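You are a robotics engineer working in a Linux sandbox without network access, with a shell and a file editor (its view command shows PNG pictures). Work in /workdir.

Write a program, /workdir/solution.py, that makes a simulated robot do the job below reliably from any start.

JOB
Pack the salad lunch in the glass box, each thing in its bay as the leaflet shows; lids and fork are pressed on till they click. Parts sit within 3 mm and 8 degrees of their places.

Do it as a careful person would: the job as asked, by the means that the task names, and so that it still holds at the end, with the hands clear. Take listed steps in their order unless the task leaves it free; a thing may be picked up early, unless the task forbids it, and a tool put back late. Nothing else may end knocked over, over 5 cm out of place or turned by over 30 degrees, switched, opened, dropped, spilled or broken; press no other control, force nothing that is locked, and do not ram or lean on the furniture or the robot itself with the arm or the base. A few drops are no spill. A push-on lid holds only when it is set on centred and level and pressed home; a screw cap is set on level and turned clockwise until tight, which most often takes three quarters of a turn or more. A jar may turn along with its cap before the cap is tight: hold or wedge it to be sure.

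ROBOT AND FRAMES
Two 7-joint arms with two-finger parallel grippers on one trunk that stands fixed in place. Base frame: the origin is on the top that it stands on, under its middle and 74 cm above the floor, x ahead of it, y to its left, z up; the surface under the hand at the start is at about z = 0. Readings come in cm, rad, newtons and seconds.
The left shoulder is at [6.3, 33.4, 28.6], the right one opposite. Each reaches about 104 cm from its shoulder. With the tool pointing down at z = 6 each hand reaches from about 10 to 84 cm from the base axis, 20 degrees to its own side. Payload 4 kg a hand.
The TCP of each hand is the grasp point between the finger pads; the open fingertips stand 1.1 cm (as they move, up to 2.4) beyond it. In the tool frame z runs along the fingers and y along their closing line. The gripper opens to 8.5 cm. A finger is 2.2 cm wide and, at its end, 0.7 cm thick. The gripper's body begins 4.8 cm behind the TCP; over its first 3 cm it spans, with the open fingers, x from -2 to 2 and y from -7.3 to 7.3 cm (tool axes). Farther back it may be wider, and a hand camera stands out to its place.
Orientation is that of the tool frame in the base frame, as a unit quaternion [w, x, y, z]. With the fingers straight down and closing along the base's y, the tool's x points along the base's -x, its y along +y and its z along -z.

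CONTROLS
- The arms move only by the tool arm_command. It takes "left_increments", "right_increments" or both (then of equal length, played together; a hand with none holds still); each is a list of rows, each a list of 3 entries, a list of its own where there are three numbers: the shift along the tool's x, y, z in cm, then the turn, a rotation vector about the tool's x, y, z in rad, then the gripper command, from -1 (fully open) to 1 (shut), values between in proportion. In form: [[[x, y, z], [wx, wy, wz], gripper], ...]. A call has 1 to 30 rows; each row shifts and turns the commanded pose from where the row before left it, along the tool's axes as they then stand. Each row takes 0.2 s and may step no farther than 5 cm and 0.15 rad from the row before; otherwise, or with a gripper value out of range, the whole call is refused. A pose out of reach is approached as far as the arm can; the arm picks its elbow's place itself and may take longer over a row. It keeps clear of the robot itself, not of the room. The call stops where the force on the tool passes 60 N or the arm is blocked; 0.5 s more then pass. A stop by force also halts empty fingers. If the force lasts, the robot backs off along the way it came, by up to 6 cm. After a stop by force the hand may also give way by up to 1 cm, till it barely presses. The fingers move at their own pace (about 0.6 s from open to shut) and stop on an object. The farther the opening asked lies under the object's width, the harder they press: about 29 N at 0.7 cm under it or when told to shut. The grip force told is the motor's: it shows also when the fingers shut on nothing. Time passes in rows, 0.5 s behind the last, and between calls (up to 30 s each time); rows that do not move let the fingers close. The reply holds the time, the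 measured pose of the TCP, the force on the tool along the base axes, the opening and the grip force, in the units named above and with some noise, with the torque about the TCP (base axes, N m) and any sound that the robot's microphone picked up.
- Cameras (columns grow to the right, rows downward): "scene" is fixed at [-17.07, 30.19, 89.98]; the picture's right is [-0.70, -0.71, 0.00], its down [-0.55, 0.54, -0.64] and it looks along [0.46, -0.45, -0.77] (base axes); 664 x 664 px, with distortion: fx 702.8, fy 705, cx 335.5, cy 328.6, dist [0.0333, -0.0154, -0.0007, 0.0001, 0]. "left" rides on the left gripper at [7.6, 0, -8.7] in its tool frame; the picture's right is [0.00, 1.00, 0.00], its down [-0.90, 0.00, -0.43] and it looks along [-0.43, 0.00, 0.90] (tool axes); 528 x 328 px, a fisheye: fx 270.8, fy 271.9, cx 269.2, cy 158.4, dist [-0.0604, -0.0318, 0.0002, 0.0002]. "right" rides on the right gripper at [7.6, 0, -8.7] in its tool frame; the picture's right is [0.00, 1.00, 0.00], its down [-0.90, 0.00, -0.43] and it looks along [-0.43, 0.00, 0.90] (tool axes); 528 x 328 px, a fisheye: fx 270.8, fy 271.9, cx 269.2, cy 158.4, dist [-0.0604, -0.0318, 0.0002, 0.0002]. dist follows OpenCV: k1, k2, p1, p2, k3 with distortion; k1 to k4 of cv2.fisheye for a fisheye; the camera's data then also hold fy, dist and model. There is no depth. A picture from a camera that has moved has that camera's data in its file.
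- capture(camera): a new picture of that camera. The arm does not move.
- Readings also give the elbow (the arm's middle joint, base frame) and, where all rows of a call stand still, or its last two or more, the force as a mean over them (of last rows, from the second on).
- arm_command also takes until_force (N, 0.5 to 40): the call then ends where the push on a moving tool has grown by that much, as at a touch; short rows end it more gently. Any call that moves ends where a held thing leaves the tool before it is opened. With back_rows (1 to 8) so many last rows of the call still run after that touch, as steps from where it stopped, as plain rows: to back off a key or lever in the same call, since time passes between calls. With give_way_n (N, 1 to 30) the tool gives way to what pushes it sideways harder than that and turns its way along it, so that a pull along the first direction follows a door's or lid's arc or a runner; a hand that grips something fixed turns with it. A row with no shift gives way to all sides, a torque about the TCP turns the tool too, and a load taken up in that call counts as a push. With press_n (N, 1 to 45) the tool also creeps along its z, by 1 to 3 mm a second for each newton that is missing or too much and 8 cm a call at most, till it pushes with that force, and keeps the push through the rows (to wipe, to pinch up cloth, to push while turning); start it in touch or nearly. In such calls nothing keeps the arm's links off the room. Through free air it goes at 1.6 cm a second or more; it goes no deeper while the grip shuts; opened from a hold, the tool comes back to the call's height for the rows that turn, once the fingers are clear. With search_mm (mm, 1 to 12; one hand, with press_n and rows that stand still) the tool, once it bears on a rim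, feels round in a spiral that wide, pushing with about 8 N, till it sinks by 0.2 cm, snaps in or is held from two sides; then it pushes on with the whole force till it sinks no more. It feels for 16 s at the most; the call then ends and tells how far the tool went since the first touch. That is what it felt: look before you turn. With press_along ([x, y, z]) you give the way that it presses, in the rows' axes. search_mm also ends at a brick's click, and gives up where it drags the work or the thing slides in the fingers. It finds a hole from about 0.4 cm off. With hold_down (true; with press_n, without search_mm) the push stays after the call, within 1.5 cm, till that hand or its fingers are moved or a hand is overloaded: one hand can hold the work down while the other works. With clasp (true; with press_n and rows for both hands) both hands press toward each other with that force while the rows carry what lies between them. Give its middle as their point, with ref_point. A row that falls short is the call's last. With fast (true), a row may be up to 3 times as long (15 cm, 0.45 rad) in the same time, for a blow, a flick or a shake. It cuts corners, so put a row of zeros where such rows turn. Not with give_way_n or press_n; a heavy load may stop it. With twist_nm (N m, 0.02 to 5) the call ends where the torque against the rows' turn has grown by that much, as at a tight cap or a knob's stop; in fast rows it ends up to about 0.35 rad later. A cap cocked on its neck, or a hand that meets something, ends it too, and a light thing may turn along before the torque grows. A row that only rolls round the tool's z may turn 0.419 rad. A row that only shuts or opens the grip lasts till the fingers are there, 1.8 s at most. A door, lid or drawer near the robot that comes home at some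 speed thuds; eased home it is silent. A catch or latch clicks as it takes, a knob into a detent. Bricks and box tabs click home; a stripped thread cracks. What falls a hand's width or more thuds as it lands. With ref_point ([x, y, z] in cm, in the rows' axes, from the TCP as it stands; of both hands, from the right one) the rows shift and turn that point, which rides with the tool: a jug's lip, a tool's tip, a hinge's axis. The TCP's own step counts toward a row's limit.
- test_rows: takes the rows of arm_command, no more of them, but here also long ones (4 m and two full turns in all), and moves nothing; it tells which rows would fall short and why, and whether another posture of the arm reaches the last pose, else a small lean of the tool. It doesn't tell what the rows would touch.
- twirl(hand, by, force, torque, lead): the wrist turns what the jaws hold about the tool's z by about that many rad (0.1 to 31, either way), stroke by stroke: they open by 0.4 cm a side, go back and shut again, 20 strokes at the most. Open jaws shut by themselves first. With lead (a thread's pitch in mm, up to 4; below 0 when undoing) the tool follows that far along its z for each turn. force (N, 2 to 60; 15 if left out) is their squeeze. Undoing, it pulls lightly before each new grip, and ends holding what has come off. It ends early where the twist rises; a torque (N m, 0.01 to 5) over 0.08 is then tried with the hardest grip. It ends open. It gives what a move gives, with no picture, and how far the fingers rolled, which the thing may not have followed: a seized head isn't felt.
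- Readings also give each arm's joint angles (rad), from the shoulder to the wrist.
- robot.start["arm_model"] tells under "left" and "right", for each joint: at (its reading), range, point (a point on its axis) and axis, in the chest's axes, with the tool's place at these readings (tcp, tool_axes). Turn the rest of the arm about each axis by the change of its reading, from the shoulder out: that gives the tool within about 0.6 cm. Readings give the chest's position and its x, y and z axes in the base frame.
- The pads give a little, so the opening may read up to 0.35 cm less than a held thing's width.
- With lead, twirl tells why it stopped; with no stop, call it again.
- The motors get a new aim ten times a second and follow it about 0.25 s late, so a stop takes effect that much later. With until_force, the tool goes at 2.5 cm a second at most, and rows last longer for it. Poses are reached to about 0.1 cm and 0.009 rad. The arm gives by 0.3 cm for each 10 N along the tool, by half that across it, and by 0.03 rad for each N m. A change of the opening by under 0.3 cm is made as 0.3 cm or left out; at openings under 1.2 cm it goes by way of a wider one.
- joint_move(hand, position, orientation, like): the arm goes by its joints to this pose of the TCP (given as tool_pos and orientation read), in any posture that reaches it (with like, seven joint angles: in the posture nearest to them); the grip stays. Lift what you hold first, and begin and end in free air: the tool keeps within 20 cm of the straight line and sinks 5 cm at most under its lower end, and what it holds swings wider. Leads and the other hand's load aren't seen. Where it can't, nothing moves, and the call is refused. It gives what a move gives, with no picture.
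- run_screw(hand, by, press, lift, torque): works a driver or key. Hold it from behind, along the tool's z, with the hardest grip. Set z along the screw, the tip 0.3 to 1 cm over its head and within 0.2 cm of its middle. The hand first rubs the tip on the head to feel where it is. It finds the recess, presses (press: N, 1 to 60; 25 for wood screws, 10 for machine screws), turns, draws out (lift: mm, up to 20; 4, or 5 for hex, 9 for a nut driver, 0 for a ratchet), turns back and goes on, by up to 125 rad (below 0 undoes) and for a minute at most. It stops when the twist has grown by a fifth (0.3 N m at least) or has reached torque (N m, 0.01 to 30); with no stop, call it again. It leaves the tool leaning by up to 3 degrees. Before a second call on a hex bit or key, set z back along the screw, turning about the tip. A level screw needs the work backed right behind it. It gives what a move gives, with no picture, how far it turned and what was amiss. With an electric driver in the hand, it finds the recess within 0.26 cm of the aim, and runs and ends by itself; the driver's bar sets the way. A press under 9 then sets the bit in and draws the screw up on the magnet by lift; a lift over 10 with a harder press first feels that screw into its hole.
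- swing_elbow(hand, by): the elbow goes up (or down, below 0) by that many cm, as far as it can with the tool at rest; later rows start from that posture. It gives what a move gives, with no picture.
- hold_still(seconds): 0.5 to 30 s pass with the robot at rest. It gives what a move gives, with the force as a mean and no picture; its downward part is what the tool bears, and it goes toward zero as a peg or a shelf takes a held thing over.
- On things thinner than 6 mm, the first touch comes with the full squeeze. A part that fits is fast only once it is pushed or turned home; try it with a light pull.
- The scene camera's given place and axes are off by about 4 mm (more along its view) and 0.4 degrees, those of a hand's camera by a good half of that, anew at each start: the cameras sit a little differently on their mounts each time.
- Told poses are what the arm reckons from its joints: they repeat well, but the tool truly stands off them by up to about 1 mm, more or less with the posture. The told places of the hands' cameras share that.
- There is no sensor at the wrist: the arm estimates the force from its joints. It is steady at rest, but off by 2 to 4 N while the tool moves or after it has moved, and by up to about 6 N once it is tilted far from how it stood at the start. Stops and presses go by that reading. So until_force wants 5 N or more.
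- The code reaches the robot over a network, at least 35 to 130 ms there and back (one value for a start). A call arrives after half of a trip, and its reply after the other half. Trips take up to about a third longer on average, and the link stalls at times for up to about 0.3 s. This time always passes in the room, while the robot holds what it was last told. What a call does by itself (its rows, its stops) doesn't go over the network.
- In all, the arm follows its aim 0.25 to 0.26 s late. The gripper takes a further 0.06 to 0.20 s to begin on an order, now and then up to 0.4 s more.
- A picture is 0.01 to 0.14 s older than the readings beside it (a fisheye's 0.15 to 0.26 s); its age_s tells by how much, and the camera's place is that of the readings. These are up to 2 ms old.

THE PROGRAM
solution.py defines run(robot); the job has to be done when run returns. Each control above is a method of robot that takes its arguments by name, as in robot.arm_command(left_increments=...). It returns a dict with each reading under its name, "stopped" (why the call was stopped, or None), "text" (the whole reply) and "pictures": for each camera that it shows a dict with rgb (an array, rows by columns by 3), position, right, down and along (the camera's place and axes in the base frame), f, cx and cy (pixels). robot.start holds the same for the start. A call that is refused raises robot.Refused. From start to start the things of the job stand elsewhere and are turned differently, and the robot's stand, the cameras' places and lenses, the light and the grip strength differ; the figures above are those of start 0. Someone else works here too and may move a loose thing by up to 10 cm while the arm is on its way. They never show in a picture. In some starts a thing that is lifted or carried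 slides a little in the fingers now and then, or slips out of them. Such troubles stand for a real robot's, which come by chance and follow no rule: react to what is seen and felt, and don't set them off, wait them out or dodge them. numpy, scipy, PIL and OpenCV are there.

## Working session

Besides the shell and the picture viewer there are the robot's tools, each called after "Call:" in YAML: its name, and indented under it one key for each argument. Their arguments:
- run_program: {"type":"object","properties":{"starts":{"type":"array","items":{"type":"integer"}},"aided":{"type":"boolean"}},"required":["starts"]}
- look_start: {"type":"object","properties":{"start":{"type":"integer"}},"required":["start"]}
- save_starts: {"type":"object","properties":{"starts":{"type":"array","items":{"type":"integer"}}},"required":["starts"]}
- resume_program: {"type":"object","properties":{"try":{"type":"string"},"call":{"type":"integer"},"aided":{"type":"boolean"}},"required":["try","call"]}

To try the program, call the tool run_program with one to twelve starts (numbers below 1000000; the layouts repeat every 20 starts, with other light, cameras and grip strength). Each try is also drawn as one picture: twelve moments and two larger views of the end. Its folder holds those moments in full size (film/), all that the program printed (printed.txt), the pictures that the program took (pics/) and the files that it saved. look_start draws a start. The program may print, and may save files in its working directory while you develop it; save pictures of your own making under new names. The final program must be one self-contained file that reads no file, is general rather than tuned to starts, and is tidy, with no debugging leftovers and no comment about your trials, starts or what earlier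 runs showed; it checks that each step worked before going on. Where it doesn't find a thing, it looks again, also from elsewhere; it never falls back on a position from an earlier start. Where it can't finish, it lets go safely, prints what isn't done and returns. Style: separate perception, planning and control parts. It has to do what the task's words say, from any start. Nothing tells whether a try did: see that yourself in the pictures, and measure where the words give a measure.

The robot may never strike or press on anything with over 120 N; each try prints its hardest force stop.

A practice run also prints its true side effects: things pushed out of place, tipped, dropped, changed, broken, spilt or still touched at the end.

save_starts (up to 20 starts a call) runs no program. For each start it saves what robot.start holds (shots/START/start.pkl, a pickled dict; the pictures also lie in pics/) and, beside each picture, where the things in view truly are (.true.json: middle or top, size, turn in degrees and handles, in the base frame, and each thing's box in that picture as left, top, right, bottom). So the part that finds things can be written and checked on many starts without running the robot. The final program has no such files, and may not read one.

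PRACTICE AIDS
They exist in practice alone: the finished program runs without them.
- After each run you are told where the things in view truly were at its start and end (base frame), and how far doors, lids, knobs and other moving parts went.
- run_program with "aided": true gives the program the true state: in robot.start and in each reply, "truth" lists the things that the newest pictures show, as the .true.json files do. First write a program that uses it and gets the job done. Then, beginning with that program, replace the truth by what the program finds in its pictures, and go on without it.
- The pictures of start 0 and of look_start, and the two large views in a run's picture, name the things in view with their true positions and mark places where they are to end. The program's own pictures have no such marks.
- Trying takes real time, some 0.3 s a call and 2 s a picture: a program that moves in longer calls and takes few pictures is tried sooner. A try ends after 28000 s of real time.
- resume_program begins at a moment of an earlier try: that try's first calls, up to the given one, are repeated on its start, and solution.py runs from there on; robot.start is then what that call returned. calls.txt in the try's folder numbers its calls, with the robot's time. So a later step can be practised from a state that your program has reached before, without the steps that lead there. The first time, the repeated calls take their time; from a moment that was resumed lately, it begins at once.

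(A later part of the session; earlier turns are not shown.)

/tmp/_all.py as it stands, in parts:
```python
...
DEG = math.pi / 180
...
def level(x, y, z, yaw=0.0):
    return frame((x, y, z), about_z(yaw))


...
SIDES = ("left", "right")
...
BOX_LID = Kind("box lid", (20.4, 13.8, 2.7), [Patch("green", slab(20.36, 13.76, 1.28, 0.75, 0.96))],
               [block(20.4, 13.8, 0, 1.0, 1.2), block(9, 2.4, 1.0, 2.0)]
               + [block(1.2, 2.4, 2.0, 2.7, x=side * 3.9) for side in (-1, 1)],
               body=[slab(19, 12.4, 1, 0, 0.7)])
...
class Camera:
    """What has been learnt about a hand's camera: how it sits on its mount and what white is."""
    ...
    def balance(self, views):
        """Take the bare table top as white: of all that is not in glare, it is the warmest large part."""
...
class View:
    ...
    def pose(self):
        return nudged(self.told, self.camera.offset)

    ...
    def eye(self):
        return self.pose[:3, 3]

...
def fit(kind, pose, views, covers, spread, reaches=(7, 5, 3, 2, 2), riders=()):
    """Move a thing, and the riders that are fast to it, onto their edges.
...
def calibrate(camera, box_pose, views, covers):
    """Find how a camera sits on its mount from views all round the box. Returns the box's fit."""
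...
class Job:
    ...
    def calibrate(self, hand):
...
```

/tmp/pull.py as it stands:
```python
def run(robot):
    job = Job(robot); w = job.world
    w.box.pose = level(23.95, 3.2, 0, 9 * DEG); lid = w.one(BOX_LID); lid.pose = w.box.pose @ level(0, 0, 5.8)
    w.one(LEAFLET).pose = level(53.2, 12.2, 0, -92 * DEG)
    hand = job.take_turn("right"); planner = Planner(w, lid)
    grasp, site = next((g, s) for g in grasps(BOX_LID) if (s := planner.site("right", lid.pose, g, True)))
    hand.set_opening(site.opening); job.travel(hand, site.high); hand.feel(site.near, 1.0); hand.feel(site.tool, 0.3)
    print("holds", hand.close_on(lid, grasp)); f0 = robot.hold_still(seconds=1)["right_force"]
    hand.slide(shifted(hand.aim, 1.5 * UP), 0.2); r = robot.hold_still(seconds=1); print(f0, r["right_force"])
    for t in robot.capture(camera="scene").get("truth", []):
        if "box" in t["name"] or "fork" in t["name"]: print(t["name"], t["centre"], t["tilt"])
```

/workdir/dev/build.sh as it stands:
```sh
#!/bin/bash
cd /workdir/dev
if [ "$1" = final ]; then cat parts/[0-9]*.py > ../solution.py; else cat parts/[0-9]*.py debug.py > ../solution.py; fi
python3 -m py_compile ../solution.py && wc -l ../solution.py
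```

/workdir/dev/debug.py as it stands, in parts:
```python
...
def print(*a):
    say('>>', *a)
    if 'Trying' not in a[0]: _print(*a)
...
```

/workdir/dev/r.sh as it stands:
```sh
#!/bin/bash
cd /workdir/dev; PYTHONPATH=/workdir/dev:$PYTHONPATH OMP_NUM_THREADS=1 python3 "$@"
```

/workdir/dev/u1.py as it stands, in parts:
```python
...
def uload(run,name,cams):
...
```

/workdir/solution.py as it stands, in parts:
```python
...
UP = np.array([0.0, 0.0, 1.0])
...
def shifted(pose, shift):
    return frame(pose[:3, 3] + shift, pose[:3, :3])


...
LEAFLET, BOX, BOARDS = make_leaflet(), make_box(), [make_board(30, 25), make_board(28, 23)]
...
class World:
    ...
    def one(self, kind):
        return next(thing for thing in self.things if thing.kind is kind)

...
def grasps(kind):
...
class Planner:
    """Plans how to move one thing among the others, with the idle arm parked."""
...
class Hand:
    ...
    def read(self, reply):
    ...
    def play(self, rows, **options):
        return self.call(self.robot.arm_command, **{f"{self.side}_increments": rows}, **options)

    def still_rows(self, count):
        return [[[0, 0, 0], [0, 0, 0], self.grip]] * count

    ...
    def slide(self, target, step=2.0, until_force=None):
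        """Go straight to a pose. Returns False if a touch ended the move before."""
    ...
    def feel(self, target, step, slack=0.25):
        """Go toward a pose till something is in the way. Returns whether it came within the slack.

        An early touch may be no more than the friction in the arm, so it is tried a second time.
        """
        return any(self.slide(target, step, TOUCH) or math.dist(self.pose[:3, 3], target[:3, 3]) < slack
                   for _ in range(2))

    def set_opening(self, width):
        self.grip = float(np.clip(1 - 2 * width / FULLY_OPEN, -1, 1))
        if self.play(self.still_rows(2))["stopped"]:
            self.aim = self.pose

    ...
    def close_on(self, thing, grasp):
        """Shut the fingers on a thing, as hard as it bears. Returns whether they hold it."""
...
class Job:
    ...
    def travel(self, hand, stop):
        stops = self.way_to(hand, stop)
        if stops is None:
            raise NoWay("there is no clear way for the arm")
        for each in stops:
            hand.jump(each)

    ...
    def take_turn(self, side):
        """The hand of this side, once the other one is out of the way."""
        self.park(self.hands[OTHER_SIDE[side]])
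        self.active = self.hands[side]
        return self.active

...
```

View /tmp/m.png

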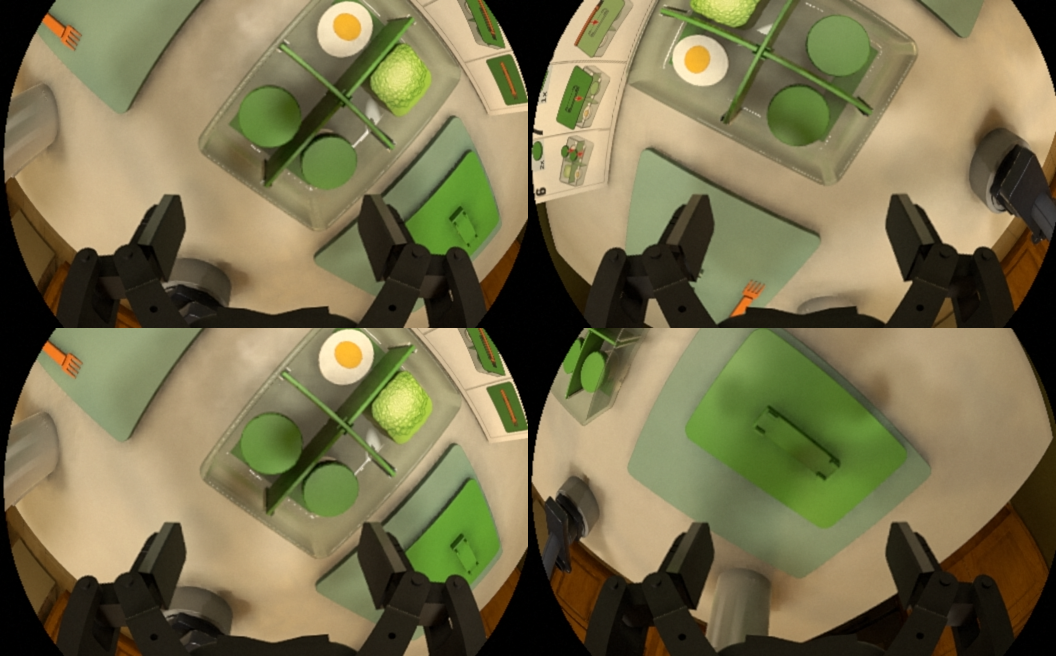

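Call:
resume_program:
  try: "062_start216"
  call: 687
  aided: true

```text
refused: call: 1 to 683 in that try
```

```bash
cd /workdir/dev; ./build.sh final; cmp ../solution.py /tmp/solution_062.py && echo same
```

```text
2316 ../solution.py
same
```

```bash
cd /workdir/dev; (cat parts/[0-9]*.py /tmp/pull.py) > ../solution.py; sed -n 575,660p ../runs/062_start216/calls.txt | awk '{printf "%s:%s:%s  ",$1,$2,substr($4,1,5)}'
```

```text
575:1205.6:hold_  576:1205.7:captu  577:1207.6:arm_c  578:1209.0:joint  579:1210.1:hold_  580:1210.2:captu  581:1214.9:joint  582:1216.0:hold_  583:1216.1:captu  584:1217.6:arm_c  585:1225.2:joint  586:1229.1:arm_c  587:1230.2:hold_  588:1230.3:captu  589:1231.2:arm_c  590:1233.0:arm_c  591:1234.3:arm_c  592:1235.6:arm_c  593:1237.6:arm_c  594:1241.0:joint  595:1242.4:arm_c  596:1243.5:hold_  597:1243.6:captu  598:1244.4:arm_c  599:1245.8:arm_c  600:1247.6:arm_c  601:1248.9:arm_c  602:1250.1:arm_c  603:1252.1:arm_c  604:1253.7:arm_c  605:1255.3:arm_c  606:1257.2:joint  607:1258.3:hold_  608:1258.5:captu  609:1264.7:joint  610:1265.8:hold_  611:1265.9:captu  612:1270.4:joint  613:1274.0:joint  614:1275.0:arm_c  615:1277.3:joint  616:1278.4:hold_  617:1278.5:captu  618:1282.8:joint  619:1283.9:hold_  620:1284.0:captu  621:1286.1:arm_c  622:1290.5:joint  623:1294.2:arm_c  624:1295.3:hold_  625:1295.4:captu  626:1296.2:arm_c  627:1298.2:arm_c  628:1299.6:arm_c  629:1301.0:arm_c  630:1303.0:arm_c  631:1308.0:joint  632:1309.0:arm_c  633:1310.1:hold_  634:1310.2:captu  635:1311.0:arm_c  636:1312.5:arm_c  637:1314.5:arm_c  638:1316.0:arm_c  639:1317.2:arm_c  640:1318.4:arm_c  641:1319.6:arm_c  642:1320.8:arm_c  643:1322.0:arm_c  644:1324.1:arm_c  645:1325.7:arm_c  646:1327.3:arm_c  647:1329.4:joint  648:1330.5:hold_  649:1330.7:captu  650:1336.5:joint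  651:1337.5:hold_  652:1337.7:captu  653:1340.5:arm_c  654:1345.3:joint  655:1346.4:arm_c  656:1347.5:hold_  657:1347.6:captu  658:1348.4:arm_c  659:1350.4:arm_c  660:1351.8:arm_c  
```

Call:
resume_program:
  try: "062_start216"
  call: 683
  aided: true

```text
start 216: the program ran to its end; ended at 1409 s after 10 calls; force stops 0; side effects: lunch lid is still touched; picture: runs/063_start216/film.png
truly, at the start (base frame, cm): glass lunch box middle [23.9, 3.2, 3.2], turned 9.0 degrees; long divider middle [29.9, 43.0, 3.6], turned -8.0 degrees; short divider middle [29.1, 37.8, 3.6], turned -8.0 degrees; short divider middle [28.3, 32.5, 3.6], turned -8.0 degrees; lettuce chunk middle [28.6, 20.6, 3.1], turned 113.0 degrees; boiled egg half middle [18.5, 20.8, 2.3], turned -122.0 degrees; dressing pot middle [26.5, -9.9, 2.9], turned -134.0 degrees; bacon pot middle [34.8, -14.3, 2.9], turned -9.0 degrees; pot lid middle [8.1, -23.6, 0.6], turned -149.0 degrees; pot lid middle [18.1, -34.6, 1.8], turned -90.0 degrees; lunch box lid middle [32.1, -33.1, 2.6], turned -100.0 degrees; travel fork middle [18.7, 38.9, 1.7], turned -96.0 degrees; lunch leaflet middle [53.2, 12.2, 13.3], turned -92.0 degrees; prep board middle [26.9, -23.0, 0.6], turned -90.0 degrees; prep board middle [26.4, 32.9, 1.1], turned -98.0 degrees
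truly, at the end (base frame, cm): glass lunch box middle [23.9, 3.2, 3.2], turned 9.0 degrees; long divider middle [24.0, 3.2, 3.1], turned -81.0 degrees; short divider middle [19.2, 2.4, 3.1], turned 9.0 degrees; short divider middle [28.7, 4.0, 3.1], turned 9.0 degrees; lettuce chunk middle [29.1, 0.8, 2.6], turned -171.0 degrees; boiled egg half middle [28.2, 7.1, 1.8], turned -171.0 degrees; dressing pot middle [19.8, -0.6, 2.4], turned -30.0 degrees; bacon pot middle [18.8, 5.6, 2.4], turned 90.0 degrees; pot lid middle [19.8, -0.6, 4.0], turned -56.0 degrees; pot lid middle [18.7, 5.6, 4.0], turned 127.0 degrees; lunch box lid middle [24.0, 3.2, 8.7], turned 9.0 degrees; travel fork middle [24.0, 3.2, 9.8], turned -171.0 degrees; prep board middle [26.9, -23.0, 0.6], turned -90.0 degrees; lunch leaflet middle [53.2, 12.2, 13.3], turned -92.0 degrees; prep board middle [26.4, 32.9, 1.1], turned -98.0 degrees
holds True
[-1.0, 2.3, -0.7] [-1.7, 1.1, 0.5]
glass lunch box [23.9, 3.2, 3.2] 0
lunch box lid [24.0, 3.2, 8.7] 0
travel fork [24.0, 3.2, 9.8] 0
```

```bash
cd /workdir/dev; ./build.sh final; cmp ../solution.py /tmp/solution_062.py && echo same
```

```text
2316 ../solution.py
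same
```

```bash
cd /workdir/dev; cat > c4.py <<'EOF'
from u1 import *
import re,collections
run='062_start'+sys.argv[1]; x,y,yaw=eval(sys.argv[2]); B=level(x,y,0,yaw*DEG)
names=sorted((f.split('/')[-1][:-4] for f in glob.glob(f'/workdir/runs/{run}/pics/*.png') if not f.split('/')[-1].startswith('000')),key=lambda n:int(n.split('_')[0]))
cams={s:Camera() for s in SIDES}; vs=[uload(run,n,cams) for n in names[:16]]
for s in SIDES:
    cams[s].balance([v for v in vs[:6] if v.side==s]); r=calibrate(cams[s],B,[v for v in vs[6:] if v.side==s],[]); print(s,r.score,r.pose[:3,3])
for n in names[-16:]:
    v=uload(run,n,cams); P=B@level(0,0,5.75)
    f=fit(BOX_LID,P,[v],[],np.array([1,1,1,.001,.001,.05]),(5,3,2,2))
    if f.count>40 and f.score>.5: print(n,round(f.score,2),f.count,f.pose[:3,3],v.eye.round(0))
EOF
(./r.sh c4.py 216 "23.95,3.2,9" > /tmp/a.txt 2>&1 & ./r.sh c4.py 212 "22.8,12.9,-178" > /tmp/b.txt 2>&1; wait); cat /tmp/a.txt /tmp/b.txt
cd ..; sed -n 658,683p runs/062_start216/calls.txt | awk '{printf "%s:%s:%s  ",$1,$2,substr($4,1,5)}'; echo
python3 - <<'EOF'
import glob,re,collections
C=collections.defaultdict(collections.Counter)
for f in sorted(glob.glob('runs/0[345]*/log.txt')):
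    k=None;t=None
    for l in open(f):
        m=re.match(r'#(\d+) plan (box lid|fork|pot lid)',l)
        if m: k=m[2]
        m=re.match(r'#(\d+)\s+touch',l)
        if m: t=int(m[1])
        m=re.match(r'#(\d+).*heard: snap',l)
        if m and k and t: C[k][int(m[1])-t]+=1
for k in C: print(k,sorted(C[k].items()))
EOF
```

```text
left 0.8351360642778461 [23.896  3.352  0.   ]
right 0.8647941553113212 [23.915  3.228  0.   ]
668_right 0.86 100 [23.955  3.29   5.848] [30.  5. 33.]
671_right 0.86 100 [23.933  3.297  5.829] [21.  9. 33.]
695_left 0.71 67 [23.901  3.278  5.843] [36.  5. 15.]
710_left 0.85 90 [24.011  3.35   5.804] [29.  1. 31.]
714_left 0.85 100 [24.061  3.403  5.823] [25.  9. 31.]
719_left 0.61 83 [23.951  3.273  5.834] [33.  5. 21.]
728_left 0.54 74 [23.948  3.263  5.829] [32.  5. 20.]
740_left 0.85 91 [24.018  3.316  5.827] [30.  3. 31.]
743_left 0.87 100 [23.916  3.373  5.78 ] [23. -2. 31.]
left 0.847841464115702 [22.789 12.896  0.   ]
right 0.8587662083321677 [22.779 12.979 -0.   ]
532_right 0.86 100 [22.784 12.999  5.707] [16. 13. 33.]
535_right 0.87 100 [22.8   12.984  5.748] [24. 19. 33.]
559_left 0.59 63 [22.825 12.906  5.726] [34. 13. 19.]
571_left 0.86 92 [22.79  12.886  5.683] [28. 11. 32.]
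574_left 0.86 100 [22.814 12.902  5.674] [24. 19. 33.]
658:1348.4:arm_c  659:1350.4:arm_c  660:1351.8:arm_c  661:1353.2:arm_c  662:1354.0:arm_c  663:1355.0:joint  664:1356.0:arm_c  665:1357.1:hold_  666:1357.2:captu  667:1358.1:arm_c  668:1359.5:arm_c  669:1361.3:arm_c  670:1362.6:arm_c  671:1363.8:arm_c  672:1365.0:arm_c  673:1366.7:arm_c  674:1368.2:arm_c  675:1369.8:arm_c  676:1371.5:joint  677:1372.6:hold_  678:1372.7:captu  679:1379.0:joint  680:1380.1:hold_  681:1380.2:captu  682:1384.5:joint  683:1387.9:joint  
pot lid [(1, 10), (2, 175), (3, 6), (14, 1), (16, 1)]
box lid [(1, 3), (2, 58), (3, 21)]
fork [(1, 6), (2, 24), (3, 51), (4, 1)]
```

```bash
cd /workdir/dev; cat > /tmp/pull.py <<'EOF'
def run(robot):
    job = Job(robot); w = job.world
    w.box.pose = level(23.95, 3.2, 0, 9 * DEG); lid = w.one(BOX_LID); lid.pose = w.box.pose @ level(0, 0, 5.8)
    w.one(LEAFLET).pose = level(53.2, 12.2, 0, -92 * DEG)
    def show(label):
        print(label, [(t["name"][-8:], t["centre"][2]) for t in robot.capture(camera="scene").get("truth", []) if "lid" in t["name"] or "box" in t["name"] or "fork" in t["name"]])
    def heard(r): return [l for l in r["text"].splitlines() if l.startswith("heard")]
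    def pull():
        out = []
        for k in range(9):
            r = hand.play([[(0.08 * UP @ hand.aim[:3, :3]).tolist(), [0, 0, 0], hand.grip]] + hand.still_rows(2)); hand.aim = shifted(hand.aim, 0.08 * UP)
            out.append((r["right_tool_pos"][2], r["right_force"][2], *heard(r)))
        print(out); show("pulled")
    show("untouched")
    hand = job.take_turn("right"); planner = Planner(w, lid)
    grasp, site = next((g, s) for g in grasps(BOX_LID) if (s := planner.site("right", lid.pose, g, True)))
    hand.set_opening(site.opening); job.travel(hand, site.high); hand.feel(site.near, 1.0); hand.feel(site.tool, 0.3)
    hand.close_on(lid, grasp); show("gripped"); pull()
    hand.feel(shifted(site.tool, -0.6 * UP), 0.1, 0.75)
    for f in (10, 15, 19, 27):
        r = hand.play(hand.still_rows(3), press_n=f, press_along=(-UP @ hand.pose[:3, :3]).tolist()); print(f, r["right_tool_pos"][2], heard(r))
    hand.aim = hand.pose; hand.slide(site.tool, 0.1); show("pressed"); pull()
EOF
(cat parts/[0-9]*.py /tmp/pull.py) > ../solution.py
```

```text
(no output)
```

Call:
resume_program:
  try: "062_start216"
  call: 683
  aided: true

```text
start 216: the program ran to its end; ended at 1436 s after 35 calls; force stops 0; side effects: lunch lid is still touched; picture: runs/064_start216/film.png
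truly, at the start (base frame, cm): glass lunch box middle [23.9, 3.2, 3.2], turned 9.0 degrees; long divider middle [29.9, 43.0, 3.6], turned -8.0 degrees; short divider middle [29.1, 37.8, 3.6], turned -8.0 degrees; short divider middle [28.3, 32.5, 3.6], turned -8.0 degrees; lettuce chunk middle [28.6, 20.6, 3.1], turned 113.0 degrees; boiled egg half middle [18.5, 20.8, 2.3], turned -122.0 degrees; dressing pot middle [26.5, -9.9, 2.9], turned -134.0 degrees; bacon pot middle [34.8, -14.3, 2.9], turned -9.0 degrees; pot lid middle [8.1, -23.6, 0.6], turned -149.0 degrees; pot lid middle [18.1, -34.6, 1.8], turned -90.0 degrees; lunch box lid middle [32.1, -33.1, 2.6], turned -100.0 degrees; travel fork middle [18.7, 38.9, 1.7], turned -96.0 degrees; lunch leaflet middle [53.2, 12.2, 13.3], turned -92.0 degrees; prep board middle [26.9, -23.0, 0.6], turned -90.0 degrees; prep board middle [26.4, 32.9, 1.1], turned -98.0 degrees
truly, at the end (base frame, cm): glass lunch box middle [23.9, 3.2, 3.2], turned 9.0 degrees; long divider middle [24.0, 3.2, 3.1], turned -81.0 degrees; short divider middle [19.3, 2.4, 3.1], turned 9.0 degrees; short divider middle [28.8, 4.0, 3.1], turned 9.0 degrees; lettuce chunk middle [29.1, 0.8, 2.6], turned -171.0 degrees; boiled egg half middle [28.2, 7.2, 1.8], turned -171.0 degrees; dressing pot middle [19.8, -0.5, 2.4], turned -30.0 degrees; bacon pot middle [18.8, 5.6, 2.4], turned 90.0 degrees; pot lid middle [18.8, 5.6, 4.0], turned 126.0 degrees; lunch box lid middle [23.9, 3.2, 7.1], turned 9.0 degrees; travel fork middle [23.9, 3.2, 8.2], turned -171.0 degrees; prep board middle [26.9, -23.0, 0.6], turned -90.0 degrees; lunch leaflet middle [53.2, 12.2, 13.3], turned -92.0 degrees; prep board middle [26.4, 32.9, 1.1], turned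 -98.0 degrees
untouched [('unch box', 3.2), ('pot lid', 4.0), ('pot lid', 4.0), (' box lid', 7.2), ('vel fork', 8.3)]
gripped [('unch box', 3.2), ('pot lid', 4.0), ('pot lid', 4.0), (' box lid', 7.2), ('vel fork', 8.3)]
[(9.62, -0.3, 'heard: pop'), (9.67, -1.2), (9.75, -1.6), (9.8, -1.5), (9.89, -0.4), (9.95, -0.8), (10.04, -1.6), (10.09, 0.0), (10.18, -0.9)]
pulled [('unch box', 3.2), ('pot lid', 4.0), ('pot lid', 4.0), (' box lid', 7.9), ('vel fork', 9.0)]
10 9.39 []
15 9.29 ['heard: snap']
19 9.29 []
27 9.29 []
pressed [('unch box', 3.2), ('pot lid', 4.0), ('pot lid', 4.0), (' box lid', 7.1), ('vel fork', 8.2)]
[(9.28, 23.5), (9.28, 21.2), (9.28, 20.9), (9.27, 18.5), (9.27, 16.6), (9.27, 15.9), (9.27, 12.9), (9.27, 10.7), (9.27, 8.3)]
pulled [('unch box', 3.2), ('pot lid', 4.0), ('pot lid', 4.0), (' box lid', 7.1), ('vel fork', 8.2)]
```

```bash
cd /workdir/dev; ./build.sh final; cmp ../solution.py /tmp/solution_062.py && echo same; cat ../runs/064_start216/printed.txt
```

```text
2316 ../solution.py
same
untouched [('unch box', 3.2), ('pot lid', 4.0), ('pot lid', 4.0), (' box lid', 7.2), ('vel fork', 8.3)]
gripped [('unch box', 3.2), ('pot lid', 4.0), ('pot lid', 4.0), (' box lid', 7.2), ('vel fork', 8.3)]
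[(9.62, -0.3, 'heard: pop'), (9.67, -1.2), (9.75, -1.6), (9.8, -1.5), (9.89, -0.4), (9.95, -0.8), (10.04, -1.6), (10.09, 0.0), (10.18, -0.9)]
pulled [('unch box', 3.2), ('pot lid', 4.0), ('pot lid', 4.0), (' box lid', 7.9), ('vel fork', 9.0)]
10 9.39 []
15 9.29 ['heard: snap']
19 9.29 []
27 9.29 []
pressed [('unch box', 3.2), ('pot lid', 4.0), ('pot lid', 4.0), (' box lid', 7.1), ('vel fork', 8.2)]
[(9.28, 23.5), (9.28, 21.2), (9.28, 20.9), (9.27, 18.5), (9.27, 16.6), (9.27, 15.9), (9.27, 12.9), (9.27, 10.7), (9.27, 8.3)]
pulled [('unch box', 3.2), ('pot lid', 4.0), ('pot lid', 4.0), (' box lid', 7.1), ('vel fork', 8.2)]
```

```bash
cd /workdir/dev; python3 - <<'EOF'
s=open('/tmp/pull.py').read()
s=s.replace('''    hand.aim = hand.pose; hand.slide(site.tool, 0.1); show("pressed"); pull()''','''    hand.aim = hand.pose; hand.set_opening(site.opening); hand.slide(site.near, 0.5); hand.slide(shifted(site.tool, -0.1 * UP), 0.3)
    hand.close_on(lid, grasp); show("pressed, gripped anew"); pull()''').replace('for f in (10, 15, 19, 27)','for f in (10, 15)')
open('/tmp/pull.py','w').write(s)
EOF
(cat parts/[0-9]*.py /tmp/pull.py) > ../solution.py
```

```text
(no output)
```

Call:
resume_program:
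  try: "062_start216"
  call: 683
  aided: true

```text
start 216: the program ran to its end; ended at 1437 s after 36 calls; force stops 0; side effects: lunch lid is still touched; picture: runs/065_start216/film.png
truly, at the start (base frame, cm): glass lunch box middle [23.9, 3.2, 3.2], turned 9.0 degrees; long divider middle [29.9, 43.0, 3.6], turned -8.0 degrees; short divider middle [29.1, 37.8, 3.6], turned -8.0 degrees; short divider middle [28.3, 32.5, 3.6], turned -8.0 degrees; lettuce chunk middle [28.6, 20.6, 3.1], turned 113.0 degrees; boiled egg half middle [18.5, 20.8, 2.3], turned -122.0 degrees; dressing pot middle [26.5, -9.9, 2.9], turned -134.0 degrees; bacon pot middle [34.8, -14.3, 2.9], turned -9.0 degrees; pot lid middle [8.1, -23.6, 0.6], turned -149.0 degrees; pot lid middle [18.1, -34.6, 1.8], turned -90.0 degrees; lunch box lid middle [32.1, -33.1, 2.6], turned -100.0 degrees; travel fork middle [18.7, 38.9, 1.7], turned -96.0 degrees; lunch leaflet middle [53.2, 12.2, 13.3], turned -92.0 degrees; prep board middle [26.9, -23.0, 0.6], turned -90.0 degrees; prep board middle [26.4, 32.9, 1.1], turned -98.0 degrees
truly, at the end (base frame, cm): glass lunch box middle [23.9, 3.2, 3.2], turned 9.0 degrees; long divider middle [24.0, 3.1, 3.1], turned -81.0 degrees; short divider middle [19.3, 2.4, 3.1], turned 9.0 degrees; short divider middle [28.8, 4.0, 3.1], turned 9.0 degrees; lettuce chunk middle [29.1, 0.8, 2.6], turned -171.0 degrees; boiled egg half middle [28.2, 7.1, 1.8], turned -171.0 degrees; dressing pot middle [19.8, -0.6, 2.4], turned -30.0 degrees; bacon pot middle [18.8, 5.6, 2.4], turned 90.0 degrees; pot lid middle [18.8, 5.6, 4.0], turned 126.0 degrees; lunch box lid middle [24.0, 3.2, 7.8], turned 9.0 degrees; travel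 fork middle [24.0, 3.2, 8.9], turned -171.0 degrees; prep board middle [26.9, -23.0, 0.6], turned -90.0 degrees; lunch leaflet middle [53.2, 12.2, 13.3], turned -92.0 degrees; prep board middle [26.4, 32.9, 1.1], turned -98.0 degrees
untouched [('unch box', 3.2), ('pot lid', 4.0), ('pot lid', 4.0), (' box lid', 7.2), ('vel fork', 8.3)]
gripped [('unch box', 3.2), ('pot lid', 4.0), ('pot lid', 4.0), (' box lid', 7.2), ('vel fork', 8.3)]
[(9.44, 0.4), (9.44, -2.3), (9.63, -1.0, 'heard: pop'), (9.67, -0.8), (9.75, -1.5), (9.88, -0.6), (9.96, -3.1), (10.01, -0.5), (10.1, -1.3)]
pulled [('unch box', 3.2), ('pot lid', 4.0), ('pot lid', 4.0), (' box lid', 7.8), ('vel fork', 8.9)]
10 9.41 []
15 9.4 []
pressed, gripped anew [('unch box', 3.2), ('pot lid', 4.0), ('pot lid', 4.0), (' box lid', 7.2), ('vel fork', 8.3)]
[(9.34, 0.4), (9.34, -3.0), (9.5, -1.9, 'heard: pop'), (9.57, -1.9), (9.65, -1.0), (9.7, 0.0), (9.83, -1.7), (9.91, -1.8), (9.98, -1.6)]
pulled [('unch box', 3.2), ('pot lid', 4.0), ('pot lid', 4.0), (' box lid', 7.8), ('vel fork', 8.9)]
```

```bash
cd /workdir/dev; ./build.sh final; cmp ../solution.py /tmp/solution_062.py && cmp ../solution.py ../runs/062_start212/solution.py && echo same
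```

```text
2316 ../solution.py
same
```

```bash
cd /workdir; pkill -f c3.py; cmp solution.py runs/062_start229/solution.py && echo "identical to the tested build"; python3 -m py_compile solution.py && echo compiles; grep -n -i -E "debug|inject|truth|pickle|\bopen\(|imread|start [0-9]|trial" solution.py; grep -c "held thing left" runs/062_*/printed.txt | grep -v ":0"
```

```text
identical to the tested build
compiles
runs/062_start214/printed.txt:1
runs/062_start216/printed.txt:1
runs/062_start217/printed.txt:2
```

```bash
cd /workdir && ls -l solution.py && python3 -m py_compile solution.py && echo compiles && grep -nE "open\(|pickle|truth|imwrite|np\.load|np\.save" solution.py; wc -l solution.py
```

```text
-rw-r--r-- 1 agent agent 118918 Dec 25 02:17 solution.py
compiles
2316 solution.py
```

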